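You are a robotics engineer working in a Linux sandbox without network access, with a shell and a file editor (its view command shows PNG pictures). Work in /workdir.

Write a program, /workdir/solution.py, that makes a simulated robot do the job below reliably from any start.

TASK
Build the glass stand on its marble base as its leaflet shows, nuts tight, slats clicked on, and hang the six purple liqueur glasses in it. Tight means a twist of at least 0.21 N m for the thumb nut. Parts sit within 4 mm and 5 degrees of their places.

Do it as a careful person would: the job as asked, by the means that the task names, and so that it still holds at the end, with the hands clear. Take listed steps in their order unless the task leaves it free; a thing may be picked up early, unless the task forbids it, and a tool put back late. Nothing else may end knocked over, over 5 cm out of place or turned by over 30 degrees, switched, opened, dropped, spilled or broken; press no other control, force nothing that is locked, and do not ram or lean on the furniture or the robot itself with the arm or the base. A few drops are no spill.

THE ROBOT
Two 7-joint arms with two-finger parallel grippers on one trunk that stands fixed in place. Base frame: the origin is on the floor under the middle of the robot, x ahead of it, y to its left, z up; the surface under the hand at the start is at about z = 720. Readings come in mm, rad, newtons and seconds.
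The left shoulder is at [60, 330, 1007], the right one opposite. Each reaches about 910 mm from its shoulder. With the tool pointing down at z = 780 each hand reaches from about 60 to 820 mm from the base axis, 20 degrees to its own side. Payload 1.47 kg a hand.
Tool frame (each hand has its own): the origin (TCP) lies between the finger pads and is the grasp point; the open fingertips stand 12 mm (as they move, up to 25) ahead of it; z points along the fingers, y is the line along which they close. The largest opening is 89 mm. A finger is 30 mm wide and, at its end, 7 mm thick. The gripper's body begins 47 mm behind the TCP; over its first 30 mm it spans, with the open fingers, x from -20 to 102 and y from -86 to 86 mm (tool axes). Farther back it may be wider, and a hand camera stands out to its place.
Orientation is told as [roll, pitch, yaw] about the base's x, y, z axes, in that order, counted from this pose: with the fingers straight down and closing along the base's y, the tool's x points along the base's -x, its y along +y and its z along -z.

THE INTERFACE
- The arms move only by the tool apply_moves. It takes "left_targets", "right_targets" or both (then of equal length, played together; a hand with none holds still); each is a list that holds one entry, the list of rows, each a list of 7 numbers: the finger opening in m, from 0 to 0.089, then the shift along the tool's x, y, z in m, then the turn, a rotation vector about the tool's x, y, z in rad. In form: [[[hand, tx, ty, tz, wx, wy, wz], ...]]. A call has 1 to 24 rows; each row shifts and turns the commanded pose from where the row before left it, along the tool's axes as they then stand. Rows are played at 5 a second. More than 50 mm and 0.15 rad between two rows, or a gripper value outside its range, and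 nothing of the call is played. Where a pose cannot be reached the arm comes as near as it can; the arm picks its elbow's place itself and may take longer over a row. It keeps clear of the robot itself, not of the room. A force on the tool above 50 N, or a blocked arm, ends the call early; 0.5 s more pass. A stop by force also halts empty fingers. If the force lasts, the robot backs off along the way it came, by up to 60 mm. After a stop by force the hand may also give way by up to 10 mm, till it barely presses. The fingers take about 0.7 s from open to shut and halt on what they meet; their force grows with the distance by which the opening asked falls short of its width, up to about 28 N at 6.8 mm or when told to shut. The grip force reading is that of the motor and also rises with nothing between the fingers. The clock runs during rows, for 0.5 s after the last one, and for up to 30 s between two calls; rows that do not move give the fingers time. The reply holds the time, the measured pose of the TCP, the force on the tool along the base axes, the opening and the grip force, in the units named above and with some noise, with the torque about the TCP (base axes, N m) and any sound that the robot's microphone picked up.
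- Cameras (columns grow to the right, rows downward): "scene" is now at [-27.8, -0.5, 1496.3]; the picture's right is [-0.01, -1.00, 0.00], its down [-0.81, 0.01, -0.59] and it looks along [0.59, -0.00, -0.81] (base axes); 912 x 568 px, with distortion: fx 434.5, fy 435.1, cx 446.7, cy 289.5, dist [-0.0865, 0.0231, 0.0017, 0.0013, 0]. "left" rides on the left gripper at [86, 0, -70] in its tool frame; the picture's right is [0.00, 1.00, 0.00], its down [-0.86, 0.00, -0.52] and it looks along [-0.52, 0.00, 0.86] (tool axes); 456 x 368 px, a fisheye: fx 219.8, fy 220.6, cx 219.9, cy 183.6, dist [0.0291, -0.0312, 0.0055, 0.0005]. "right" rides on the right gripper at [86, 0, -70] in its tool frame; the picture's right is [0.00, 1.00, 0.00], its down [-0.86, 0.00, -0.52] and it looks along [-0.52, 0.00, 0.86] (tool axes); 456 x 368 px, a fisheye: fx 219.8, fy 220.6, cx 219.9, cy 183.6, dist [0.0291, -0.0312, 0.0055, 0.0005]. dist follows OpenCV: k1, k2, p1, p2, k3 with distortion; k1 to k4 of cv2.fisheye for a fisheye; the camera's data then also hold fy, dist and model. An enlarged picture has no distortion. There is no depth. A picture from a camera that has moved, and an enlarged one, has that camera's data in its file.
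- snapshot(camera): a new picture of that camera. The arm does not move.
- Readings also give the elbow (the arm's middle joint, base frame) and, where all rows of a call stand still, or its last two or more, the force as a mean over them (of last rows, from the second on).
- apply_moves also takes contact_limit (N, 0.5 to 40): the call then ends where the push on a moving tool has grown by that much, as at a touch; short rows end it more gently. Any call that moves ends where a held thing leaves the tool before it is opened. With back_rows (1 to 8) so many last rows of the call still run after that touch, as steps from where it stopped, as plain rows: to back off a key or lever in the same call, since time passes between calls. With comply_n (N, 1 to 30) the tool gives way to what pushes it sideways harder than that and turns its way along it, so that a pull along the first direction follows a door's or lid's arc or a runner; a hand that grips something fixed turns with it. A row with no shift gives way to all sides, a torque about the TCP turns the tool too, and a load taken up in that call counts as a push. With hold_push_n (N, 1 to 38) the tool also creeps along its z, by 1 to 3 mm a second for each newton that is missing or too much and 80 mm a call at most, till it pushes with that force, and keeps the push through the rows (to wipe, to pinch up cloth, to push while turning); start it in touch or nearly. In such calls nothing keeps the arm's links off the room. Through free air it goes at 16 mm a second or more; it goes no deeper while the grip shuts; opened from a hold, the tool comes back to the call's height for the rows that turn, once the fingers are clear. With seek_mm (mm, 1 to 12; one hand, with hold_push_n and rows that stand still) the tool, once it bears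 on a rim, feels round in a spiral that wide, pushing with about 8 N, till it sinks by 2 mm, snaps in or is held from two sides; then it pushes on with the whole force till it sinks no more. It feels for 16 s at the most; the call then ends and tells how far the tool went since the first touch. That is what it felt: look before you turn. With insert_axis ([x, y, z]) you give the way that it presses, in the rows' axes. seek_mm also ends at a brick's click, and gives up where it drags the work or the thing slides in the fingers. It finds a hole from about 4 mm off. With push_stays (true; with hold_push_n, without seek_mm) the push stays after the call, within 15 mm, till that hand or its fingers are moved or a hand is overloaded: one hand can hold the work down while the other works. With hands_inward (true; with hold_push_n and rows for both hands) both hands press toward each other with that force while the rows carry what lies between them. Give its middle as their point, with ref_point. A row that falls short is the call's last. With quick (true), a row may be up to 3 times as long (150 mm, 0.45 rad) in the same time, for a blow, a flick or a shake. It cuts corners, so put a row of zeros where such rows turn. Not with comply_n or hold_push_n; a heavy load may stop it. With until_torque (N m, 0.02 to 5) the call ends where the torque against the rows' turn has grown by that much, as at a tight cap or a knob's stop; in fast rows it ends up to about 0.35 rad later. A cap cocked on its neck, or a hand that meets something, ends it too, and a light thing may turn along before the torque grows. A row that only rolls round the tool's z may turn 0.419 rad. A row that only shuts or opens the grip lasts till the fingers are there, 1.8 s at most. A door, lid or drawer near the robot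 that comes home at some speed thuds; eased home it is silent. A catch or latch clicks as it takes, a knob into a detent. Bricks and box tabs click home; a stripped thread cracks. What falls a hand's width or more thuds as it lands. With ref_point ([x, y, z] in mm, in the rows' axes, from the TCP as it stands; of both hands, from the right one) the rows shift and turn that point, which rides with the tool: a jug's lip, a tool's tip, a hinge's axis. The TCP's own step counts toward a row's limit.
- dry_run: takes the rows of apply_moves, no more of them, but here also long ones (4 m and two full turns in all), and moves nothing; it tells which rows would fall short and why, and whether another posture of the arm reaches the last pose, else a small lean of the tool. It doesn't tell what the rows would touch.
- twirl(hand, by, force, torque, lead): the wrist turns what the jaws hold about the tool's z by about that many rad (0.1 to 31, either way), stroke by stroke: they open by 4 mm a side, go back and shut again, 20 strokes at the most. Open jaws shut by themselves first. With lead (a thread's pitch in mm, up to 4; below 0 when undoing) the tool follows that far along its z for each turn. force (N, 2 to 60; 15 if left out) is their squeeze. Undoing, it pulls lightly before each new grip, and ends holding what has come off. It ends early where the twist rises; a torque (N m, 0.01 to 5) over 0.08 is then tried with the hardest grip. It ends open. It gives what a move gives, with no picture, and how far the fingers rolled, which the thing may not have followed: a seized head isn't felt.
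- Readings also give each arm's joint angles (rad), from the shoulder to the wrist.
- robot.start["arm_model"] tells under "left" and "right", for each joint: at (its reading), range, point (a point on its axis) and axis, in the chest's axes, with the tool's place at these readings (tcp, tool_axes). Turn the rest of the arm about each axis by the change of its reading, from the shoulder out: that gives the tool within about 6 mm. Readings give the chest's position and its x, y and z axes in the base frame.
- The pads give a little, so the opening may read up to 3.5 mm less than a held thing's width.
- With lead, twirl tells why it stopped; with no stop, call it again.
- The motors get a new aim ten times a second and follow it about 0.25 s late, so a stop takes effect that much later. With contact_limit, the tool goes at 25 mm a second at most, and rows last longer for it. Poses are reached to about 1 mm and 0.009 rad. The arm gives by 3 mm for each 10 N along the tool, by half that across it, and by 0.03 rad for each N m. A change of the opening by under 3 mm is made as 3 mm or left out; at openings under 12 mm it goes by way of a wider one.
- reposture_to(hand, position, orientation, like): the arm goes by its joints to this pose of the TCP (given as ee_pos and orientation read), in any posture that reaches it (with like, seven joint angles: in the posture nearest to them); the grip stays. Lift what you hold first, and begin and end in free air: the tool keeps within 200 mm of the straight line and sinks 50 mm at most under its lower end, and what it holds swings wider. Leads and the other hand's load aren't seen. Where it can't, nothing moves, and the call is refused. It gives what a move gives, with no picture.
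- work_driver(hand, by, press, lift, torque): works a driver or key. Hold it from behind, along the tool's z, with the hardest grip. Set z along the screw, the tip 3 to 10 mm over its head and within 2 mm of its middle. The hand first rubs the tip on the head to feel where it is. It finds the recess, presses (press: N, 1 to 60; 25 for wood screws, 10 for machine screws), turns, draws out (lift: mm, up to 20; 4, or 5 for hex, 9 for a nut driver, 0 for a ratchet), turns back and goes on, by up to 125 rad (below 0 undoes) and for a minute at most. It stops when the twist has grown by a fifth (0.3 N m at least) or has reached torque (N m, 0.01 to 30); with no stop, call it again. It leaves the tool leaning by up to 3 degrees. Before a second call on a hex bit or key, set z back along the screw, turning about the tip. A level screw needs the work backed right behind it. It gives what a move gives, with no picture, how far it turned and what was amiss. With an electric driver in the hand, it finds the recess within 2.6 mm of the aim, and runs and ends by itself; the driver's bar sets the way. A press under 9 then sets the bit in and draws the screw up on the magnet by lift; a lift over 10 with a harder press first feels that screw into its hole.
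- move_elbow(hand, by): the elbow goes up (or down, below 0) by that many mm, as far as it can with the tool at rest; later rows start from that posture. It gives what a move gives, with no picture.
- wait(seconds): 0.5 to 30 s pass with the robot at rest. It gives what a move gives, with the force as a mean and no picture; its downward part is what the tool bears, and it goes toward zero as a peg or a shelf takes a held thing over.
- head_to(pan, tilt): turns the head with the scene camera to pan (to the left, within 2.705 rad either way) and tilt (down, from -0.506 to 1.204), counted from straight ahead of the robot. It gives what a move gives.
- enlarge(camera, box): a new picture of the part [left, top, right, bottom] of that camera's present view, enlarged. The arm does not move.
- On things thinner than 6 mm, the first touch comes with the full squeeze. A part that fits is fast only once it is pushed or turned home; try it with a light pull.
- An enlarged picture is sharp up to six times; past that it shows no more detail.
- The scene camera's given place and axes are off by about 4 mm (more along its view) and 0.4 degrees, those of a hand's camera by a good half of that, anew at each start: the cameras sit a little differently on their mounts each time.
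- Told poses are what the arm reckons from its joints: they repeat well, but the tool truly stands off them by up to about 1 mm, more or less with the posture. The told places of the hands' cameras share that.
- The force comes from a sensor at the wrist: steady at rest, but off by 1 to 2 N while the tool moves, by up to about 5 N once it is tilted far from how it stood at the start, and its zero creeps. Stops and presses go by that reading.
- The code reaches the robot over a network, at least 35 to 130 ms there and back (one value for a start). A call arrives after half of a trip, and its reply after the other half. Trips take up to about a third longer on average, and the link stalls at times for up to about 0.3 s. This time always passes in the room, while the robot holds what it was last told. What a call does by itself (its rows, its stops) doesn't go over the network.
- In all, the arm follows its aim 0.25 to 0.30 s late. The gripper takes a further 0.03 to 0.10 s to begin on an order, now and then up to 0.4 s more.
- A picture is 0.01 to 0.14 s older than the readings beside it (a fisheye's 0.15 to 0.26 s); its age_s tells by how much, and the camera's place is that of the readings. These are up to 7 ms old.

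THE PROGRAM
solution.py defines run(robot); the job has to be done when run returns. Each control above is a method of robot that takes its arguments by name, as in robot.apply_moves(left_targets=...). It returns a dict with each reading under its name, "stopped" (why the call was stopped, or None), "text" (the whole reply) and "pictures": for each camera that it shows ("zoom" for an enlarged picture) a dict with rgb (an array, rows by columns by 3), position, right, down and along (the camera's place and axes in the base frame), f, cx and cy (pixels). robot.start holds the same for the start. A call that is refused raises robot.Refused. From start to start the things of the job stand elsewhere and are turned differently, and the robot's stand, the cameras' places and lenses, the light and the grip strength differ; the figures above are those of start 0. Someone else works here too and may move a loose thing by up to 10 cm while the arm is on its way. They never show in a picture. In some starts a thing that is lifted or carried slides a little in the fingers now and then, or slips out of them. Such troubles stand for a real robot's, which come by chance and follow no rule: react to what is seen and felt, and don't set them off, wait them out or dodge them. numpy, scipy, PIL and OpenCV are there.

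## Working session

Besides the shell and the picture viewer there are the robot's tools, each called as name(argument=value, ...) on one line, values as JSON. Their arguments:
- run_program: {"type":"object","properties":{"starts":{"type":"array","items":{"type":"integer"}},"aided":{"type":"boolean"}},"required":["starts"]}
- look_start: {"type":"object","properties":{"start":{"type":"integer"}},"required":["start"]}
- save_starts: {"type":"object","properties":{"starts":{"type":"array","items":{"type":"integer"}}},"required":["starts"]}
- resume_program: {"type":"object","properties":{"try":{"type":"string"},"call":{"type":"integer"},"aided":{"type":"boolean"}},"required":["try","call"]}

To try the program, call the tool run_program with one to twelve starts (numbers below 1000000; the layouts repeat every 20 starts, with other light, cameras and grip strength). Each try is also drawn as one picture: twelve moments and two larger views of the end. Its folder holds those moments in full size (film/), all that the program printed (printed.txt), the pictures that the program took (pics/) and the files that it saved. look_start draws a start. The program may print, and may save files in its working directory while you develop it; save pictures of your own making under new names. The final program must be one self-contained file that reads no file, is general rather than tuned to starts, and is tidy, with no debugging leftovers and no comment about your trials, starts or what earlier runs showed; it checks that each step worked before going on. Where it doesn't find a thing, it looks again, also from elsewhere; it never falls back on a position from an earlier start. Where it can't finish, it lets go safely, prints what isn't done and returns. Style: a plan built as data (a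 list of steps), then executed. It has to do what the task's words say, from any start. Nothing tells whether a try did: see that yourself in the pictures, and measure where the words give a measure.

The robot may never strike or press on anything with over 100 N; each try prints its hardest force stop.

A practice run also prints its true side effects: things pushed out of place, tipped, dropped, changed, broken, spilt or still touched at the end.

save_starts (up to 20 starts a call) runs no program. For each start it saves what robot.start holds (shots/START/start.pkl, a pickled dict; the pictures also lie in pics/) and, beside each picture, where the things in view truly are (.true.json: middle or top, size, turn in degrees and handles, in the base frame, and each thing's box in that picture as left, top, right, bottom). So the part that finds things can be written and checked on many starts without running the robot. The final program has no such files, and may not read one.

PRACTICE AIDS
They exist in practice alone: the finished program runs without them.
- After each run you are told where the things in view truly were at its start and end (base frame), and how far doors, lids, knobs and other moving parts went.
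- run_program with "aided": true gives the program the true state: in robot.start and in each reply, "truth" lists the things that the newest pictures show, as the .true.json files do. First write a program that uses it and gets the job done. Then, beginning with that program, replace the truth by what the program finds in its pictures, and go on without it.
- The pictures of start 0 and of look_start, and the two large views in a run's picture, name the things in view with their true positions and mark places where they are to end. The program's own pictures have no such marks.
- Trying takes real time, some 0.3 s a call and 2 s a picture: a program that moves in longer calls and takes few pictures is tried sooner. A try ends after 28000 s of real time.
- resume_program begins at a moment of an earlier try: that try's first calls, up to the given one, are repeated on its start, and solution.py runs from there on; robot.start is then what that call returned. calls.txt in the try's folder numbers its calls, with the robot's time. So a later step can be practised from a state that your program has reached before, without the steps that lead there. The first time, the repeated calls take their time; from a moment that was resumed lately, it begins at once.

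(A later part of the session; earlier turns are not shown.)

```bash
cd /workdir; sed -n 420,700p src/e_job.py
```

```text
                        - 100 * (part in blockers))

            part = min(parts, key=cost)
            blockers = [other for other in blockers if other is not part]
            if blockers:
                self.set_aside(blockers[0], False)
            elif part.kind.righted:
                if self.take(part, self.arms, True):
                    self.held = part.kind.righted.within(self.held.pose)
                    self.put_down(False, arms)
            elif self.take(part, arms, True):
                return
        raise Trouble(f"no {kind.name} could be picked up")

    def regain(self, step):
        """Takes hold of a part that has dropped onto the step's place. True if it needs only pressing home."""
        bench, part = self.bench, self.lodged(step.part)
        if not part:
            return False
        bench.loose = [other for other in bench.loose if not same(other, part)] + [part]
        grasps = bench.grasps(part, self.builders(step, bench.stand), True)
        if not grasps or grasps[0].room < LEAST_ROOM:
            return False
        sunk = lean(part.pose) < 0.08 and distance(part.pose, bench.stand @ step.part.pose) < step.touch + 4
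        if not self.grasp(grasps[0]) or not (sunk or self.lift(12)):
            raise Trouble(f"the dropped {part.kind.name} is not to be had")
        self.chances = 2
        return sunk

    def mount(self, step):
        """Brings a part to its place, presses it home and makes sure that it stays."""
        bench, kind = self.bench, step.part.kind
        if self.held and not self.chances:
            self.put_down()
        if self.held or kind not in bench.dropped or not self.regain(step):
            if not self.held:
                self.fetch(step)
                self.chances = 2
            self.chances -= 1
            self.deliver(step)
        self.press(step)
        bench.built.append(step.part)
        self.let_go(step)
        if kind is GLASS:
            self.centre_glass(step)
        if kind is not NUT and not self.in_place(step.part):
            bench.built.remove(step.part)
            bench.dropped.add(kind)
            raise Trouble(f"the {kind.name} is not in its place")

    def deliver(self, step):
        """Carries the held part over, measures its place and puts it there."""
        bench, arm = self.bench, self.arm

        def awkward(pose):
            hand = pose @ inverse(self.held.pose)
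            askew = 20 * abs(hand[0, 1]) * (step.part.kind is GLASS)
            return askew + 50 * (not arm.reaches(bench.stand @ hand)) + strain(arm, bench.stand @ hand)

        turned = min(alike(step.part), key=awkward)

        def tool(offset=(0, 0, 0)):
            return bench.stand @ shifted(turned, *offset) @ inverse(self.held.pose)

        self.fly(tool(step.hover))
        self.check_hold(arm.look(self.load()[0].cloud))
        view = arm.look(around(tool()[:3, 3], 90, TABLE, CRUISE - 20))
        if not bench.locate(view.past(self.load())):
            raise Trouble("the stand is not where it was")
        self.feel_to(arm.leaned(tool(step.hover)), 3)
        self.aim(step, tool(step.hover))
        self.seat(step, tool)

    def let_go(self, step):
        self.release(step.play)
        self.move(self.arm.leaned(shifted(self.arm.pose, z=45)), 10)

    def centre_glass(self, step):
        """If the glass has settled beside its place, takes it by the foot again and slides it there."""
        seen, place = self.measure(step.part), self.bench.stand @ step.part.pose
        miss = seen.pose[:2, 3] - place[:2, 3]
        if seen.quality > GLASS.sure and 2.2 < np.linalg.norm(miss) < 12:
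            foot = carry(seen.pose, (0, 0, GLASS_HEIGHT + fingertip(36)))
            tool = tool_at(foot, heading(self.arm.pose))
            self.arm.settle(shifted(tool, z=8))
            self.move(shifted(tool, z=-7), 1, contact_limit=2)
            self.arm.grip(self.held_width - PLAY)
            self.move(shifted(self.arm.pose, *-miss, 2), 2, contact_limit=4)
            self.let_go(step)

    def aim(self, step, hover):
        """Measures the step's guides and the held part with the same camera, so that its errors cancel."""
        bench, arm, views = self.bench, self.arm, []
        marks, place = carry(bench.stand, joined(step.guides[0]).cloud), step.part.within(bench.stand)
        marks = marks[np.linalg.norm(marks - place.pose[:3, 3] * [1, 1, 0] - [0, 0, marks[:, 2].max()], axis=1)
                      < place.kind.radius + 35]
        for offset in step.glances:
            self.move(self.aloft(hover @ frame(*offset), self.load(hover)[0].cloud[:, 2].min()), 20)
            views.append(arm.look(marks).past(self.load()))
        if views:
            self.move(hover, 20)
        view = arm.look(np.r_[marks, self.load()[0].cloud])
        self.check_hold(view)
        views = views or [view.past(self.load())]
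        for guides, search in zip(step.guides, (5, 1.5)):
            others = [part for part in bench.standing(guides) if guides[0].kind is not STUD]
            clear = [view.past(others, 0.5) for view in views]
            turning = 0.0 if place.kind is NUT else 0.01
            guesses = [shifted(bench.stand, *arm.pose[:2, 0] * share * search) for share in (0, 0.6, -0.6)]
            result = best_fit(joined(guides), guesses, clear, (search, search, 0.4, 0, 0, turning), search)
            if result.quality > 0.4:
                bench.stand = frame(*result.pose[:2, 3], TABLE, heading(result.pose))
            elif guides is step.guides[0]:
                raise Trouble("its place is not to be made out")

    def seat(self, step, tool):
        """Takes the held part along the way and lowers it into place; where it does not go, backs out again.

        Further tries lie along the tool's x: the camera looks at a slant that way and measures it least well.
        """
        arm, way = self.arm, [tool(offset) for offset in step.way]

        def height():
            return arm.pose[2, 3] - tool()[2, 3] - step.touch

        def stuck():
            self.check_grip()
            if 2.5 < height() < 9:
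                self.check_hold(arm.look(self.load()[0].cloud))
            return height() > 2.5 and not arm.clicked

        arm.settle(way[0])
        if all(self.move(pose, 5, contact_limit=3) for pose in way[1:]):
            for beside in map(frame, (0, 1.6, -1.6) if step.pushes else (0,)):
                arm.settle(way[-1] @ beside)
                self.move(tool((0, 0, -3)) @ beside, 3, contact_limit=4)
                if step.pushes and stuck():
                    arm.stay(8, hold_push_n=step.pushes[0], seek_mm=3)
                if not stuck():
                    return
                arm.ease_off()
                self.move(way[-1], 5)
        self.move(way[0], 5)
        raise Trouble("it does not go in")

    def press(self, step):
        """Presses the part home. A slat that was not heard to click is tried with a light pull."""
        arm = self.arm
        for force in step.pushes:
            if not arm.clicked:
                arm.stay(6, hold_push_n=force)
        if step.part.kind is SLAT and not arm.clicked:
            arm.ease_off()
            if self.lift(7):
                self.move(shifted(arm.pose, z=13), 5)
                raise Trouble("it has not clicked on")

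    def in_place(self, part):
        """Whether the part is seen in its place. All but the glasses are centred by what they sit on."""
        seen, place = self.measure(part), self.bench.stand @ part.pose
        top = (0, 0, part.kind.height)
        x, y, z = carry(seen.pose, top) - carry(place, top)
        return (seen.quality > 0.8 * part.kind.sure and lean(seen.pose) < 0.07
                and abs(z) < 3.5 and np.hypot(x, y) < (3.5 if part.kind is GLASS else 7))

    def tighten(self, step):
        """Spins the nut down its stud, stroke by stroke, and then turns it on till the wrist feels the twist."""
        nut = self.bench.stand @ step.part.pose
        centre = nut[:3, 3] + [0, 0, 9 + fingertip(28)]
        if self.arm.stretch(tool_at(centre, 0)) > REACH:
            self.use(min(self.arms, key=lambda arm: arm.stretch(tool_at(centre, 0))))
        arm = self.arm
        if apart(arm.pose, nut) > 15:
            self.fly_over(centre, 1.0)
        arm.grip(35)
        self.feel_to(tool_at(centre, heading(arm.pose)))

        def stroke_left():
            return arm.wrist(arm.pose) - 0.4 if arm.side > 0 else 5.8 - arm.wrist(arm.pose)

        def new_grip():
            arm.grip(35)
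            arm.roll(stroke_left() - 5.4, 0.4)
            arm.settle(tool_at(centre, heading(arm.pose)), 0.8)
            unloaded = arm.torque[2]
            arm.grip(28 - PLAY)
            if abs(arm.width - 28.4) > 2:
                raise Trouble("the nut is not between the fingers")
            return unloaded

        most, feeling = 0.0, 0
        try:
            unloaded = new_grip()
            for _ in range(120):
                if stroke_left() < 0.2:
                    unloaded = new_grip()
                if feeling:
                    arm.roll(0.04, 0.05, THREAD_PITCH)
                    twist = arm.torque[2] - unloaded
                    most, feeling = max(most, twist), feeling - (twist < 0.08)
                    if most > TWIST_AIM or most > max(TWIST_LEAST, twist + 0.1):
                        break
                elif not arm.roll(stroke_left(), 0.2, THREAD_PITCH, until_torque=0.12):
                    feeling = 15
        finally:
            arm.grip(35)
            self.move(arm.leaned(shifted(arm.pose, z=35)), 10)
        if most < TWIST_LEAST or not self.in_place(step.part):
            raise Trouble("the nut has not come down tight")

    def inspect(self, step):
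        """Looks once more at every glass, and hangs up again any that has gone."""
        for step in PLAN:
            if step.way and step.part.kind is GLASS:
                self.fly(tool_at((self.bench.stand @ step.part.pose)[:3, 3], heading(self.arm.pose)))
                if step.part in self.bench.built and not self.in_place(step.part):
                    self.bench.built.remove(step.part)
                if step.part not in self.bench.built:
                    self.perform(step)

    def finish(self, step=None):
        """Puts down what is still held and takes the hands clear of the work."""
        if self.held:
            self.put_down()
        self.park()


# ------------------------------------------------------------------------------------------- the plan

def make_plan():
    beam = Part(BEAM, frame(z=POST_TOP))
    posts = {end: Part(POST, frame(x, 0, SLAB_TOP)) for end, x in (("far", POST_X), ("near", -POST_X))}
    slats = [Part(SLAT, frame(x, 0, BEAM_TOP)) for x in TENON_X]
    steps = [Step("check the hand cameras", Job.calibrate), Step("find the kit", Job.prepare),
             Step("bring the base within reach", Job.bring_near)]
    for end, post in posts.items():
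        steps.append(Step(f"stand the {end} post in its socket", Job.mount, post, [[FOUNDATION]],
                          hover=(0, 0, 45), way=[(0, 0, 24)], pushes=(12,)))
    steps.append(Step("lay the beam on the studs", Job.mount, beam, [list(posts.values())], hover=(0, 0, 45),
                      way=[(0, 0, 35)], pushes=(10,), glances=[(-90, 45, 0), (30, 45, 0)]))
    for end, post in posts.items():
        nut = Part(NUT, shifted(post.pose, z=BEAM_TOP - SLAB_TOP))
        steps.append(Step(f"set the {end} nut on its stud", Job.mount, nut, [[beam], [Part(STUD, post.pose)]],
                          hover=(0, 0, 32), way=[(0, 0, 17)], touch=7.6, pushes=(4,)))
        steps.append(Step(f"tighten the {end} nut", Job.tighten, nut))
    for number, slat in enumerate(slats, 1):
        steps.append(Step(f"click on slat {number}", Job.mount, slat, [[beam]],
                          hover=(0, 0, 26), way=[(0, 0, 18)], touch=1.3, pushes=(12, 20, 29, 38)))
    for (name, side), (number, x) in product((("right", -1), ("left", 1)), enumerate(GLASS_X)):
        entry = (0, 46 * side, 12)
        steps.append(Step(f"hang glass {number + 1} on the {name}", Job.mount,
                          Part(GLASS, frame(x, GLASS_Y * side, GLASS_Z)), [slats[number:number + 2]],
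                          hover=entry, way=[entry, (0, 0, 12)], touch=7.5, play=4.5))
    return steps + [Step("check the glasses", Job.inspect), Step("take the hands clear", Job.finish)]


PLAN = make_plan()


def run(robot):
    job = Job(robot)
    for index, step in enumerate(PLAN):
        try:
            job.perform(step)
        except Trouble:
            print("Not done: " + "; ".join(step.name for step in PLAN[index:-1]) + ".")
            try:
                job.finish()
            except (Trouble, robot.Refused) as trouble:
                print(f"While stopping: {trouble}.")
            return
    print("The stand is built and the six glasses hang in it.")
```

```bash
cd /workdir; cat src/d_bench.py src/c_arm.py
```

```text
# ------------------------------------------------------------------------------------------ the bench

FOUNDATION = Part(BASE, frame())
CELL = 5.0
GRID = np.stack(np.meshgrid(np.arange(150, 1000, CELL), np.arange(-700, 700, CELL), TABLE, indexing="ij"), -1)[:, :, 0]
PLAY = 9.0             # the fingers open by this much more than a part is wide
LEAST_ROOM = 3.0       # between the hand and anything that it is not to touch
MOST_DOUBT = 2.0       # for a slanting hand, that something unknown is in its way
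LEAFLET_SLOPE = 0.5    # the leaflets behind the work lean back by at least this much for each mm of height


def cells(points):
    index = np.round((np.asarray(points)[..., :2] - GRID[0, 0, :2]) / CELL).astype(int)
    return tuple(np.moveaxis(np.clip(index, 0, np.array(GRID.shape[:2]) - 1), -1, 0))


def footprint(points):
    """The cells of the table that lie under the points' convex hull."""
    hull = cv2.convexHull(np.transpose(cells(points))[:, ::-1].astype(np.int32))
    return cv2.fillConvexPoly(np.zeros(GRID.shape[:2], np.uint8), hull, 1) > 0


def distance_to(mask):
    return ndimage.distance_transform_edt(~mask) * CELL


def around(position, radius, low=TABLE, high=TABLE):
    return at_heights(circle(2 * radius) + position[:2], low, high)


@dataclass(eq=False)
class Grasp:
    """One way to hold a part, with the room that it leaves and the loose part that is nearest to the hand."""
    arm: Arm
    part: Part
    tool: np.ndarray
    hold: np.ndarray       # the part's pose in the tool frame
    width: float
    play: float
    doubt: float
    room: float
    nearest: Part

    @property
    def cost(self):
        blocked = 0 if self.room >= LEAST_ROOM else 20 if self.nearest else 60
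        tight = 3 * ramp(self.room, 15, LEAST_ROOM) + 0.3 * (PLAY - self.play)
        return blocked + tight + self.doubt + 4 * lean(self.tool) + strain(self.arm, self.tool)


def strain(arm, tool):
    """How ill a pose suits an arm: best is near by, with the camera on the robot's side."""
    return arm.stretch(tool) / 300 + 0.25 * abs(arm.wrist(tool) - 0.8)


def building_grip(kind):
    """The tool's pose in the frame of a part that it holds for building."""
    width, tips = kind.grips[0]
    return tips @ frame(z=fingertip(width)) @ DOWN


def alike(part):
    """The poses in which the part would look just the same."""
    return [part.pose @ frame(yaw=yaw) for yaw in np.arange(0, 2 * np.pi - 0.01, part.kind.period)]


def same(part, other):
    """Whether two finds can only be one part."""
    return (part.kind.upright is other.kind.upright
            and (apart(part.pose, other.pose) < 22 or gap(part.cloud, other.solids()) < -3))


def number_of(kind, parts):
    return sum(part.kind is kind for part in parts)


def overlap(part, other):
    """The share of a part's footprint that lies within the other's."""
    return footprint(other.cloud)[footprint(part.cloud)].mean()


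def clash(part, other):
    """Whether two finds take up the same room. Only a fallen part is likely to touch another one."""
    space = gap(part.cloud, other.solids())
    if (part.kind.righted or other.kind.righted) and -3 < space < 0.5:
        return max(overlap(part, other), overlap(other, part)) > 0.35
    return space < 0.5


def distinct(parts):
    """The finds, surest first, without those that clash with a surer one."""
    kept = []
    for part in sorted(parts, key=lambda part: -part.quality):
        if not any(clash(part, other) for other in kept):
            kept.append(part)
    return kept


def borne(part, ledges):
    """Whether the part could lie on these without tipping off."""
    support = footprint(part.cloud) & np.any([footprint(ledge.cloud) for ledge in ledges], axis=0)
    return support.any() and footprint(GRID[support])[cells(part.pose[:3, 3])]


class Bench:
    """What is known of the table: the stand as far as it is built, the loose parts and where the top is bare."""

    def __init__(self):
        self.stand = None
        self.built = [FOUNDATION]
        self.loose, self.mistaken = [], []
        self.dropped = set()   # the kinds of which a part may have fallen over
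        self.bumps = []        # tool poses on the way to which the hand touched something
        self.bare, self.depth = np.zeros(GRID.shape[:2], bool), 0.0

    def standing(self, but=()):
        return [part.within(self.stand) for part in self.built if part not in but]

    def besides(self, part):
        return [other for other in self.loose if other is not part]

    def locate(self, view, guesses=()):
        """Takes the stand's pose from the view: about where it was, unless it fits clearly better elsewhere."""
        shape, how = joined(self.built), ([view], (4, 4, 4, 0.007, 0.007, 0.03), 4)
        known = [] if self.stand is None else [self.stand]
        unmoved, result = best_fit(shape, known, *how), climb(shape, [*guesses, *known], *how)
        if result.quality < unmoved.quality + 0.06:
            result = unmoved
        if result.quality < 0.5:
            return False
        before = 0.0 if self.stand is None else heading(self.stand)
        self.stand = frame(*result.pose[:2, 3], TABLE, before + wrap(heading(result.pose) - before, np.pi))
        return True

    def update(self, view, middle, radius):
        """Brings the loose parts and the bare top up to date with what the view shows."""
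        view, slab = view.past(self.standing()), self.standing()[0]
        self.loose = [part for part in self.loose if not gone(view.past(self.besides(part)), part)]
        wanted = [kind for kind in KINDS if number_of(kind, self.built) < kind.count]
        astray = [kind for kind in KINDS + FALLEN if kind.upright in wanted and self.astray(kind.upright)]
        wanted += [kind for kind in astray if kind.righted]
        found = [part for kind in wanted for part in find(view, kind, middle, radius)]
        slats = [part for part in self.loose if part.kind is SLAT]
        for kind in astray:
            on_slab = find(view, kind, slab.pose[:3, 3], BASE.radius, TABLE + SLAB_TOP)
            found += [part for part in on_slab if borne(part, [slab])]
            if slats and kind.upright is not SLAT:
                found += [part for part in find(view, kind, middle, radius, TABLE + SLAT_PLATE) if borne(part, slats)]
        seen = distinct(filter(self.credible, found))
        self.loose = seen + [part for part in self.loose
                             if part.kind in wanted and not any(same(part, new) for new in seen)]
        upright = [slab] + [part for part in self.loose if not part.kind.righted]
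        under = distance_to(np.any([footprint(part.cloud) for part in upright], axis=0)) < 15
        self.bare = ndimage.binary_closing(self.bare | under | view.bare_top(GRID, under), np.ones((3, 3)))
        self.depth = max(self.depth, slab.cloud[:, 0].max() + 10)

    def astray(self, kind):
        """Whether a part of this kind may lie anyhow: one was dropped, or is missed since something else was."""
        return kind in self.dropped or bool(self.dropped) and number_of(kind, self.built + self.loose) < kind.count

    def reject(self, part):
        self.loose.remove(part)
        self.mistaken.append(part)

    def credible(self, part):
        """Whether a find can be a loose part. A fallen one lies clear of other things, most likely on bare table."""
        slab = self.standing()[0]
        if sum(other.kind is part.kind and apart(other.pose, part.pose) < 15 for other in self.mistaken) > 1:
            return False
        if not part.kind.righted:
            return gap(part.cloud, slab.solids()) > -2
        others = [slab] + [other for other in self.loose if other.kind.upright is not part.kind.upright]
        return (part.quality > part.kind.sure + 0.15 * ramp(distance_to(self.bare)[footprint(part.cloud)].mean(), 3, 15)
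                and all(gap(part.cloud, other.solids()) > -7 for other in others if not other.kind.righted)
                and all(overlap(part, other) < 0.6 for other in others if other.kind.upright is BEAM))

    def room_meter(self, but=(), wary=True):
        """A function that tells how far the hand keeps from all else, and which loose part is nearest.

        The leaflets are known only by where the bare top ends; if wary, they are taken to be wider than that.
        """
        parts = [(part, part.cloud, part.solids()) for part in self.standing() + self.loose if part not in but]
        backs = ndimage.grey_closing(np.where(self.bare, GRID[..., 0], self.depth).max(0), 15) + CELL
        backs = ndimage.minimum_filter(backs, 13) if wary else backs + 10

        def room(tool, opening):
            if any(distance(tool, bump) < 15 and angle_between(tool, bump) < 0.3 for bump in self.bumps):
                return 0.0, None
            boxes, corners = hand_boxes(opening), carry(tool, hand_corners(opening))
            may_skim = hand_corners(opening)[:, 2] > 0
            heights = corners[:, 2] - TABLE
            gaps = [((backs[cells(corners)[1]] + LEAFLET_SLOPE * heights - corners[:, 0]).min(), None),
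                    ((heights * np.where(may_skim, 8, 1)).min(), None)]
            for part, cloud, solids in parts:
                if apart(part.pose, tool) < part.kind.radius + 160 + 250 * lean(tool):
                    local = carry(inverse(tool), cloud)[:, None]
                    outside = np.maximum(np.maximum(boxes[:, 0] - local, local - boxes[:, 1]), 0)
                    least = min(np.sqrt((outside ** 2).sum(2).min()), gap(corners, solids))
                    gaps.append((least, part if part in self.loose else None))
            fixed = min(least for least, part in gaps if part is None)
            return (fixed, None) if fixed < LEAST_ROOM else min(gaps, key=lambda entry: entry[0])

        return room

    def doubt(self, tool, opening):
        """A cost for a hand that comes low over table that has not been seen bare."""
        corners = carry(tool, hand_corners(opening))
        before_the_edge = ~np.maximum.accumulate(self.bare) & self.bare.any(0)
        return (4 * ramp(corners[:, 2] - TABLE, 130, 15) * ~(self.bare | before_the_edge)[cells(corners)]).max()

    def grasps(self, part, arms, to_build, wary=True):
        """The ways in which these arms can take the part, best first: to build with it, or just to move it."""
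        room, found = self.room_meter([part], wary), []
        grips = part.kind.grips if to_build else [*part.kind.grips, *part.kind.spare_grips]
        pitches = [0] if to_build else np.linspace(-0.6, 0.6, 9)
        for (width, tips), pitch, pose in product(grips, pitches, alike(part)):
            tip = pose @ tips @ frame(z=15 * abs(np.sin(pitch))) @ DOWN @ pitched(pitch)
            tool = tip @ frame(z=-fingertip(width))
            able = [arm for arm in arms if arm.reaches(tool) and arm.reaches(shifted(tool, z=30))]
            for play in (PLAY, PLAY - 4) if able else ():
                doubt = self.doubt(tool, width + play) if part.kind.righted else 0.0
                space = (0.0, None) if to_build and doubt > MOST_DOUBT else room(tool, width + play)
                found += [Grasp(arm, part, tool, inverse(tool) @ pose, width, play, doubt, *space) for arm in able]
                if space[0] > 2 * LEAST_ROOM:
                    break
        if wary and not to_build and not any(grasp.room >= LEAST_ROOM or grasp.nearest for grasp in found):
            return self.grasps(part, arms, to_build, False)
        return sorted(found, key=lambda grasp: grasp.cost)

    def free_places(self, kind, near, keep_off):
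        """Poses at which a part could be put down, out of the way of the work; roomy and near ones first."""
        lanes = carry(self.stand, at_heights(rectangle(190, 250), 0))
        taken = ~self.bare | keep_off | footprint(self.standing()[0].cloud) | footprint(lanes)
        for part in self.loose:
            taken |= footprint(part.cloud)
        space = distance_to(taken)
        spots = GRID[::2, ::2][space[::2, ::2] > 15]
        spots = spots[np.argsort(np.linalg.norm(spots[:, :2] - near[:2], axis=1))]
        yaws = np.arange(0, kind.period, np.pi / 6) if kind.period > 2 else [0]
        for margin, position, yaw in product((30, 18, 8), spots, yaws):
            pose = frame(*position, yaw)
            if space[cells(position)] > margin + 10 and space[cells(carry(pose, kind.shape.cloud))].min() > margin:
                yield Part(kind, pose)


# ----------------------------------------------------------------------------------------------- arms

DOWN = np.diag([-1.0, 1.0, -1.0, 1.0])
REACH = 640.0


def tilt_of(tool):
    """The rotation vector that leans a tool from straight down to where it points."""
    axis = np.cross([0, 0, -1], tool[:3, 2])
    return axis / (np.linalg.norm(axis) + 1e-12) * np.arccos(np.clip(-tool[2, 2], -1, 1))


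def tool_at(position, yaw, tilt=(0, 0, 0)):
    return pose_of(turn(tilt) @ (frame(yaw=yaw) @ DOWN)[:3, :3], position)


class Arm:
    """One arm with its gripper and its camera."""

    def __init__(self, robot, name):
        self.robot, self.name, self.side = robot, name, 1 if name == "left" else -1
        self.clicked = False   # whether the part in the fingers has been heard to click home
        self.read(robot.start)
        chest = pose_of(np.transpose(robot.start["chest axes"]), robot.start["chest position"])
        self.shoulder = carry(chest, (60, 330 * self.side, 0))
        self.rest = tool_at((330, 480 * self.side, 1030), 1.3 * self.side)
        self.camera = Camera(robot, name)
        self.mount = inverse(self.pose) @ camera_pose(self.camera.lens)
        self.opening = min(89.0, self.width)

    def read(self, reply):
        axes = Rotation.from_euler("xyz", reply[self.name + "_orientation"]).as_matrix()
        self.pose = pose_of(axes, reply[self.name + "_ee_pos"]) @ DOWN
        self.force, self.torque = (np.array(reply[self.name + key]) for key in ("_ft_force", "_wrist_torque"))
        self.width, self.joints = reply[self.name + "_grip_width"], reply[self.name + "_joint angles"]
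        self.stopped = reply.get("stopped")
        self.clicked |= "snap" in reply.get("text", "")

    def stretch(self, tool):
        """How far the wrist is from the shoulder with the tool at this pose."""
        x, y, z = carry(inverse(tool), self.shoulder)
        return np.hypot(np.hypot(x, y) - 76, z + 247)

    def azimuth(self, position):
        return np.arctan2(position[1] - self.shoulder[1], position[0] - self.shoulder[0])

    def wrist(self, tool):
        """The wrist's roll from its end stop, from 0 to a full turn."""
        yaw = heading(nudged(tool, np.r_[0, 0, 0, -tilt_of(tool)]))
        return self.side * (yaw - self.azimuth(tool[:3, 3])) % (2 * np.pi)

    def reaches(self, tool):
        clear_of_trunk = carry(tool, (0, 0, -247))[0] > 170
        clear_of_shoulder = np.linalg.norm((carry(tool, (0, 0, -340)) - self.shoulder)[:2]) > 175
        return clear_of_trunk and clear_of_shoulder and self.stretch(tool) < REACH and 0.3 < self.wrist(tool) < 5.9

    def leaned(self, tool):
        """The pose, leaning outwards as much as it takes to be within reach."""
        outwards = self.azimuth(tool[:3, 3])
        step = 0.01 * np.array([0, 0, 0, np.sin(outwards), -np.cos(outwards), 0])
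        for _ in range(100):
            if self.stretch(tool) < REACH:
                break
            tool = nudged(tool, step)
        return tool

    def line(self, start, goal, step=45.0):
        """Poses along the straight way to the goal, rolling the wrist the way that its stops allow."""
        wrists = np.array([self.wrist(start), self.wrist(goal)])
        if angle_between(start, goal) < 0.3 and abs(wrists[1] - wrists[0]) > np.pi:
            wrists[1] = wrists[0] + wrap(wrists[1] - wrists[0])
        elif start is self.pose:
            wrists[0] = self.joints[6] + np.pi + wrap(wrists[0] - self.joints[6] - np.pi)
        ends = np.array([np.r_[tool[:3, 3], tilt_of(tool), wrist] for tool, wrist in zip((start, goal), wrists)])
        count = max(1, int(np.ceil(np.linalg.norm(ends[1, :3] - ends[0, :3]) / step)))
        while True:
            poses = [tool_at(row[:3], self.azimuth(row) + self.side * row[6], row[3:6])
                     for row in np.linspace(ends[0], ends[1], count + 1)]
            poses = [start] + [self.leaned(pose) for pose in poses[1:-1]] + [goal]
            if count > 90 or max(map(angle_between, poses, poses[1:])) < 0.145:
                return poses[1:]
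            count += 1 + count // 8

    def rows(self, poses):
        steps = [inverse(before) @ after for before, after in zip([self.pose] + poses, poses)]
        return [[self.opening / 1000, *(step[:3, 3] / 1000).tolist(),
                 *Rotation.from_matrix(step[:3, :3]).as_rotvec().tolist()] for step in steps]

    def follow(self, poses, **options):
        """Plays the poses; False if the robot ended the move early."""
        rows = self.rows(poses)
        for first in range(0, len(rows), 24):
            self.read(self.robot.apply_moves(**{self.name + "_targets": [rows[first:first + 24]]}, **options))
            if self.stopped:
                return False
        return True

    def go(self, goal, step=45.0, **options):
        return self.follow(self.line(self.pose, goal, step), **options)

    def stay(self, rows=3, **options):
        return self.follow([self.pose] * rows, **options)

    def ease_off(self):
        """Lets a push die away; the arm, being springy, would otherwise keep it up for part of the next move."""
        self.stay(15, hold_push_n=1)

    def settle(self, goal, tolerance=0.45):
        """Goes to a pose near by, and corrects what the arm misses it by."""
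        for _ in range(4):
            if distance(self.pose, goal) < tolerance and angle_between(self.pose, goal) < tolerance / 100:
                break
            self.follow(self.line(self.pose, goal, 15) + [goal])
        if distance(self.pose, goal) > 2.5 or angle_between(self.pose, goal) > 0.05:
            raise Trouble("the arm falls short of its aim")

    def roll(self, angle, step, lead=0.0, **options):
        """Rolls the tool about its own axis, clockwise as seen from above, advancing by `lead` in each turn."""
        angles = np.linspace(0, angle, int(abs(angle) / step) + 2)[1:]
        return self.follow([self.pose @ frame(z=lead * part / (2 * np.pi), yaw=part) for part in angles], **options)

    def grip(self, opening):
        self.opening = float(np.clip(opening, 0, 89))
        self.stay(1)

    def unwind(self):
        """Takes the posture with the elbow straight over the arm, the tool staying where it is."""
        like = [-self.side * self.azimuth(self.pose[:3, 3]), 0, 0, self.joints[3], 0, *self.joints[5:]]
        angles = Rotation.from_matrix((self.pose @ DOWN)[:3, :3]).as_euler("xyz")
        self.read(self.robot.reposture_to(hand=self.name, position=self.pose[:3, 3].tolist(),
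                                          orientation=angles.tolist(), like=[float(joint) for joint in like]))

    def calibrate(self):
        """Corrects the camera's told place by where it sees the open fingers, against changing backgrounds."""
        fingers, views, freedom = finger_shape(), [], (3, 3, 5, 0, 0, 0.003)
        axes, eye = self.mount[:3, :3], self.mount[:3, 3]
        guesses = [frame(*axes @ shift) for shift in product((0, -3.5, 3.5), repeat=3)]
        self.camera.correction = np.eye(4)
        self.grip(89)
        for _ in range(4):
            views.append(self.look(carry(self.pose, fingers.points * (1.5, 1.2, 1.5))))
            views[-1].told, views[-1].blockers = inverse(self.pose) @ views[-1].told, []
            result = best_fit(fingers, guesses, views[-2:], freedom, 3, axes, eye)
            result = fit(fingers, result.pose, views[-2:], freedom, 1.5, axes, eye)
            if len(views) > 1 and result.quality > 0.75:
                self.camera.correction = inverse(result.pose @ self.mount) @ self.mount
                return
            self.roll(self.side * np.sign(self.wrist(self.pose) - np.pi) * 0.6, 0.2)
        raise Trouble(f"the {self.name} camera does not make out its fingers")

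    def look(self, points):
        """An enlarged view of the points from where the hand is, once it has come to rest."""
        self.stay(1)
        hand = [box_solid(self.pose, low - 1.5, high + 1.5) for low, high in finger_boxes(self.width)]
        hand.append(box_solid(self.pose, (-32, -54, -250), (32, 54, -49)))
        return self.camera.enlarge(self.pose @ self.mount, points, hand)
```

```bash
cd /workdir; cat src/b_vision.py
```

```text
# --------------------------------------------------------------------------------------------- vision

def chroma(rgb):
    """Redness and yellowness of each pixel, whatever its brightness."""
    logs = np.log(cv2.GaussianBlur(rgb.astype(np.float32), (0, 0), 0.9) + 4)
    return np.stack([logs[..., 0] - logs[..., 1], logs[..., 1] - logs[..., 2]], -1)


def camera_pose(picture):
    left, _, right = np.linalg.svd(np.array([picture["right"], picture["down"], picture["along"]], float).T)
    return pose_of(left @ right, picture["position"])


class Camera:
    """One camera: its lens, the colour it gives the table, and the error of its told place."""

    def __init__(self, robot, name):
        self.robot, self.name, self.lens = robot, name, robot.start["pictures"][name]
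        self.correction = np.eye(4)
        self.size = np.array(self.lens["rgb"].shape[1::-1])
        table = at_heights(lattice(range(300, 700, 6), range(-400, 400, 6)), TABLE)
        u, v = np.clip(self.pixels(camera_pose(self.lens), table), 0, self.size - 1).astype(int).T
        colours = chroma(self.lens["rgb"])[v, u][self.lens["rgb"][v, u, 1] > 70]
        self.tint = np.array([0.09, 0.15])
        for radius in (0.12, 0.08, 0.05, 0.05):
            near = colours[np.linalg.norm(colours - self.tint, axis=1) < radius]
            self.tint = np.median(near, axis=0) if len(near) else self.tint

    def pixels(self, told, points):
        """About where the points lie in the camera's whole picture; good enough for aiming."""
        local = carry(inverse(told), points)
        radius = np.hypot(local[:, 0], local[:, 1]) + 1e-9
        angle = np.minimum(np.arctan2(radius, local[:, 2]), 1.4)
        spread = angle if self.lens["model"] == "fisheye" else np.tan(angle)
        return local[:, :2] * (spread / radius)[:, None] * self.lens["f"] + [self.lens["cx"], self.lens["cy"]]

    def enlarge(self, told, points, blockers=()):
        """An enlarged view that takes in the points, as far as the camera can."""
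        pixels = np.clip(self.pixels(told, points), 0, self.size)
        middle = (pixels.min(0) + pixels.max(0)) / 2
        half = np.clip(np.ptp(pixels, axis=0) * 0.54 + 6, 32, self.size / 2 - 2)
        middle = np.clip(middle, half + 1, self.size - half - 1)
        box = [float(value) for value in np.r_[middle - half, middle + half]]
        return View(self.robot.enlarge(camera=self.name, box=box)["pictures"]["zoom"], self, blockers)


class View:
    """An enlarged picture, with the solids known to block parts of it."""

    def __init__(self, picture, camera, blockers=()):
        self.rgb, self.camera, self.blockers = picture["rgb"], camera, list(blockers)
        self.told, self.focal = camera_pose(picture), picture["f"]
        self.centre = np.array([picture["cx"], picture["cy"]])
        self.size = np.array(self.rgb.shape[1::-1])
        self.lab = cv2.cvtColor(self.rgb.astype(np.float32) / 255, cv2.COLOR_RGB2Lab)

    @property
    def pose(self):
        return self.told @ self.camera.correction

    def past(self, parts, margin=1.0):
        """The same view, with these parts among what blocks it."""
        view = copy(self)
        view.blockers = self.blockers + [solid for part in parts for solid in part.solids(margin)]
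        return view

    def project(self, points):
        pose = self.pose
        local = (points - pose[:3, 3]) @ pose[:3, :3]
        return local[..., :2] / np.maximum(local[..., 2:], 1.0) * self.focal + self.centre

    def shows(self, points, border=4):
        pixels = self.project(points)
        inside = ((pixels > border) & (pixels < self.size - border)).all(-1)
        return inside & ~behind(points, self.pose[:3, 3], self.blockers)

    def scale(self, point):
        """Pixels to a millimetre at this point."""
        return self.focal / max(1.0, (point - self.pose[:3, 3]) @ self.pose[:3, 2])

    @cached_property
    def colours(self):
        """For each material, how much each pixel looks like it, from 0 to 1."""
        red, yellow = np.moveaxis(chroma(self.rgb) - self.camera.tint.astype(np.float32), -1, 0)
        hue, strength = np.degrees(np.arctan2(red, yellow)), np.hypot(red, yellow)
        light = cv2.GaussianBlur(self.lab[..., 0], (0, 0), 0.9)
        pale = (strength < 0.15) & (light > 30)
        shade = light / (np.median(light[pale]) if pale.mean() > 0.02 else 65.0)
        brightest = cv2.dilate(light, np.ones((25, 25), np.uint8))
        contrast = cv2.morphologyEx(light, cv2.MORPH_GRADIENT, np.ones((5, 5), np.uint8)) / (light + 20)
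        return {
            "brass": ramp(yellow, 0.12, 0.28) * ramp(hue, 27, 20) * ramp(hue, -30, -20),
            "beech": (ramp(red, 0.02, 0.06) * ramp(hue, 12, 20) * ramp(yellow, -0.12, -0.07)
                      * ramp(shade - 0.25 * ramp(hue, 48, 70), 0.55, 0.72)),
            "walnut": (ramp(red, 0.025, 0.07) * ramp(hue, 24, 34) * ramp(yellow, -0.2, -0.13)
                       * ramp(shade - 0.15 * ramp(hue, 55, 80), 0.95, 0.78)),
            "purple": ramp(yellow, -0.13, -0.23) * ramp(red, -0.02, 0.05) * ramp(hue, 115, 130),
            "marble": ramp(yellow, -0.04, -0.09) * ramp(strength, 0.3, 0.22) * ramp(shade, 0.5, 0.7),
            "table": ((strength < 0.11) & (shade > 0.35) | (light > 93)) & (contrast < 0.06),
            "dark": ramp(light / (brightest + 1), 0.7, 0.45)}

    def colour_at(self, colour, points):
        """The likeness to that material at points given as a 2D array of places; NaN outside the picture."""
        pixels = self.project(points).astype(np.float32)
        return cv2.remap(self.colours[colour].astype(np.float32), pixels[..., 0], pixels[..., 1],
                         cv2.INTER_LINEAR, borderMode=cv2.BORDER_CONSTANT, borderValue=np.nan)

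    def bare_top(self, points, seeds):
        """Which of the points show plain table that stretches, with no edge between, to some of the seeds."""
        regions = ndimage.label(ndimage.binary_opening(self.colours["table"], iterations=2))[0]
        u, v = np.moveaxis(np.round(self.project(points)).clip(-1, self.size).astype(int) + 1, -1, 0)
        regions, eye = np.pad(regions, 1)[v, u], self.pose[:3, 3]
        regions[np.linalg.norm(points - eye, axis=-1) > 2.2 * (eye[2] - TABLE)] = 0
        regions[regions > 0] *= ~behind(points[regions > 0], eye, self.blockers)
        return (regions > 0) & (np.bincount(regions[seeds], minlength=regions.max() + 1) > 10)[regions]


def spot(view, kind, middle, radius, floor=TABLE, cell=2.5):
    """Poses within `radius` of `middle` at which the colours suit an upright part, best first."""
    pad = int(max(np.linalg.norm(points[:, :2], axis=1).max() for _, _, points in kind.probes) / cell) + 2
    half = int(radius / cell)
    steps = np.arange(-half - pad, half + pad + 1) * cell
    xs, ys = np.meshgrid(middle[0] + steps, middle[1] + steps, indexing="ij")
    layers = {(colour, z): np.nan_to_num(view.colour_at(colour, np.stack([xs, ys, 0 * xs + floor + z], -1)), nan=0.45)
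              for colour, _, points in kind.probes for z in set(points[:, 2])}
    span = 2 * half + 1
    best, best_yaw = np.full((span, span), -1.0), np.zeros((span, span))
    for yaw in np.arange(kind.yaws) * kind.period / kind.yaws:
        score = np.zeros((span, span), np.float32)
        for colour, weight, points in kind.probes:
            cells = np.round(carry(frame(yaw=yaw), points)[:, :2] / cell).astype(int) + pad
            for (i, j), z in zip(cells, points[:, 2]):
                score += layers[colour, z][i:i + span, j:j + span] * (weight / len(points))
        best_yaw[score > best] = yaw
        best = np.maximum(best, score)
    best = cv2.GaussianBlur(best, (0, 0), 0.7) / sum(weight for _, weight, _ in kind.probes if weight > 0)
    peaks = np.argwhere((best == ndimage.maximum_filter(best, 7)) & (best > 0.45))
    poses = (frame(xs[i + pad, j + pad], ys[i + pad, j + pad], floor, best_yaw[i, j])
             for i, j in sorted(peaks, key=lambda peak: -best[tuple(peak)])[:60])
    return list(islice((pose for pose in poses if in_sight(view, kind, pose)), 2 * kind.count + 3))


def in_sight(view, kind, pose):
    points = np.vstack([points for _, weight, points in kind.probes if weight > 0])
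    return view.shows(carry(pose, points)).mean() > 0.8


def match_edges(view, shape, pose, reach):
    """For the shape's visible edge points: the point, the normal in the picture, the edge found, its strength."""
    local_eye = carry(inverse(pose), view.pose[:3, 3])
    facing = np.einsum("ijk,ik->ij", shape.faces, local_eye - shape.points) > 0
    chosen = np.flatnonzero(np.where(shape.soft, facing[:, 0] ^ facing[:, 1], facing.any(1)))
    chosen = chosen[view.shows(carry(pose, shape.points[chosen]), 6)]
    chosen = chosen[::1 + len(chosen) // 700]
    chosen = chosen[~behind(shape.points[chosen], local_eye, shape.solids_at(np.eye(4), -0.7))]
    points = shape.points[chosen]
    pixels = view.project(carry(pose, points))
    along = view.project(carry(pose, points + shape.tangents[chosen])) - pixels
    length = np.linalg.norm(along, axis=1)
    keep = length > 0.3 * view.scale(carry(pose, shape.middle))
    points, pixels, along = points[keep], pixels[keep], along[keep] / length[keep, None]
    normals = along[:, ::-1] * [1, -1]
    if not len(points):
        return points, normals, pixels, np.zeros(0)
    offsets = np.arange(-int(reach) - 3.0, int(reach) + 4.0)
    profile = 0
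    for side in (-2.0, 0.0, 2.0):
        grid = (pixels[:, None] + normals[:, None] * offsets[:, None] + side * along[:, None]).astype(np.float32)
        profile = profile + cv2.remap(view.lab, grid[..., 0], grid[..., 1], cv2.INTER_LINEAR,
                                      borderMode=cv2.BORDER_REPLICATE) / 3
    slope = np.sqrt((ndimage.gaussian_filter1d(profile, 1.0, axis=1, order=1) ** 2 * [1, 3, 3]).sum(2))
    peak = (slope >= np.roll(slope, 1, 1)) & (slope >= np.roll(slope, -1, 1)) & (np.abs(offsets) <= reach)
    merit = np.sqrt(slope) * peak * np.exp(-0.5 * (offsets / reach) ** 2)
    rows, best = np.arange(len(points)), np.clip(merit.argmax(1), 1, len(offsets) - 2)
    before, at, after = slope[rows, best - 1], slope[rows, best], slope[rows, best + 1]
    offset = offsets[best] + np.clip(0.5 * (before - after) / np.minimum(before - 2 * at + after, -1e-6), -0.5, 0.5)
    return points, normals, pixels + normals * offset[:, None], ramp(at, 0.4, 1.6) * (merit.max(1) > 0)


@dataclass
class Fit:
    pose: np.ndarray
    quality: float       # the share of the visible edge points that lie on an edge of the picture


def fit(shape, pose, views, freedom, search=3.0, axes=np.eye(3), pivot=None):
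    """Moves the shape till its edges lie on those in the views.

    `freedom` is the spread expected of its shift and of its turn about `pivot`, along `axes`; `search` is how far,
    in mm, edges are first looked for.
    """
    modes, pivot = np.diag(freedom)[np.flatnonzero(freedom)], shape.middle if pivot is None else pivot
    scales = [view.scale(carry(pose, shape.middle)) for view in views]

    def moved(values):
        step = values @ modes
        return nudged(pose, np.r_[axes @ step[:3], axes @ step[3:]], pivot)

    def misses(at, matches):
        return np.concatenate([((view.project(carry(at, points)) - found) * normals).sum(1)
                               for view, (points, normals, found, _) in zip(views, matches)])

    values, units = np.zeros(len(modes)), np.eye(len(modes))
    for share in (1.0, 0.7, 0.45, 0.25, 0.12, 0.0):
        now, reaches = moved(values), [max(2.0, 0.4 * scale, share * search * scale) for scale in scales]
        matches = [match_edges(view, shape, now, reach) for view, reach in zip(views, reaches)]
        strength = np.concatenate([match[3] for match in matches])
        counts = np.array([len(match[3]) for match in matches])
        reach, say = np.repeat(reaches, counts), np.repeat(np.minimum(1, 150 / (counts + 1)), counts)
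        if len(strength) < 12:
            return Fit(pose, 0.0)
        miss = misses(now, matches)
        slopes = np.array([misses(moved(values + 0.01 * unit), matches) - miss for unit in units]).T / 0.01
        step = np.zeros(len(modes))
        for _ in range(4):
            weight = say * strength / (1 + ((miss + slopes @ step) / (0.4 * reach)) ** 2) / (1.0 + reach) ** 2
            step = np.linalg.solve(slopes.T @ (slopes * weight[:, None]) + units, -slopes.T @ (weight * miss) - values)
        values = values + step
    quality = (strength * ramp(np.abs(miss + slopes @ step), 0.75 * reach, 0.4 * reach)).mean()
    return Fit(moved(values), float(quality))


def best_fit(shape, guesses, *how):
    return max((fit(shape, guess, *how) for guess in guesses), key=lambda result: result.quality, default=Fit(None, 0))


def along_and_across(pose):
    """Poses beside this one, also turned a little or end for end."""
    hops = [frame(*way * length) for way, length in product(circle(2, corners=4), (4, 8, 14, 22))]
    turns = [frame(yaw=-0.06), frame(yaw=0.06), frame(-TENON_HEIGHT, yaw=np.pi), frame(-STUD_LENGTH, yaw=np.pi)]
    return [pose @ hop for hop in hops + turns]


def climb(shape, guesses, *how, beside=along_and_across):
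    """The best fit, tried again from places beside it for as long as that improves it."""
    best = best_fit(shape, guesses, *how)
    while 0 < best.quality < 0.9:
        again = best_fit(shape, beside(best.pose), *how)
        if again.quality < best.quality + 0.02:
            break
        best = again
    return best


def likeness(view, kind, pose):
    """How well the colours in the view suit the part at this pose, from 0 to 1."""
    score = total = 0.0
    for colour, weight, points in kind.probes:
        points = carry(pose, points)
        points = points[view.shows(points, 1)]
        if len(points):
            score += weight * view.colour_at(colour, points[None]).mean()
            total += max(weight, 0)
    return max(0.0, score / total) if total else 0.0


def find(view, kind, middle, radius, floor=TABLE):
    """The parts of this kind that the view shows near `middle`; one part may be found more than once."""
    found = [refine(view, kind, guess) for guess in spot(view, kind, middle, radius, floor)]
    return [part for part in found if part.quality > kind.sure]


def outline(view, kind, guess):
    """The fit of an upright part's edges near the guess."""
    search = climb if kind is BEAM or kind.righted and kind.upright is not NUT else best_fit
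    result = search(kind.shape, variants(kind, guess), [view], upright(kind, 4), 4)
    result = best_fit(kind.shape, variants(kind, result.pose, 0.25), [view], upright(kind, 2), 2)
    loosely = fit(kind.shape, result.pose, [view], np.add(upright(kind, 1), (0, 0, 1, 0.004, 0.004, 0)), 1)
    return Fit(result.pose, max(result.quality, loosely.quality))


def refine(view, kind, guess):
    """The part as the view shows it near the guess, with a score for its edges and its colours."""
    result = outline(view, kind, guess)
    return Part(kind, result.pose, result.quality * np.sqrt(likeness(view, kind, result.pose)))


def gone(view, part):
    """Whether the view shows the part's place with neither its colours nor its edges there."""
    return (in_sight(view, part.kind, part.pose) and likeness(view, part.kind, part.pose) < 0.25
            and outline(view, part.kind, part.pose).quality < 0.6)


def variants(kind, pose, share=1.0):
    """The pose at the turns that the part's colours do not tell apart, or at a share of these turns."""
    poses = [pose @ frame(yaw=share * yaw) @ pitched(share * pitch) for yaw, pitch in kind.doubts]
    return [shifted(new, z=Part(kind, pose).lowest - Part(kind, new).lowest) for new in poses]


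def upright(kind, shift):
    """The freedom of a part that stands on something level."""
    return (shift, shift, 0, 0, 0, 0 if kind is GLASS else 0.15)
```

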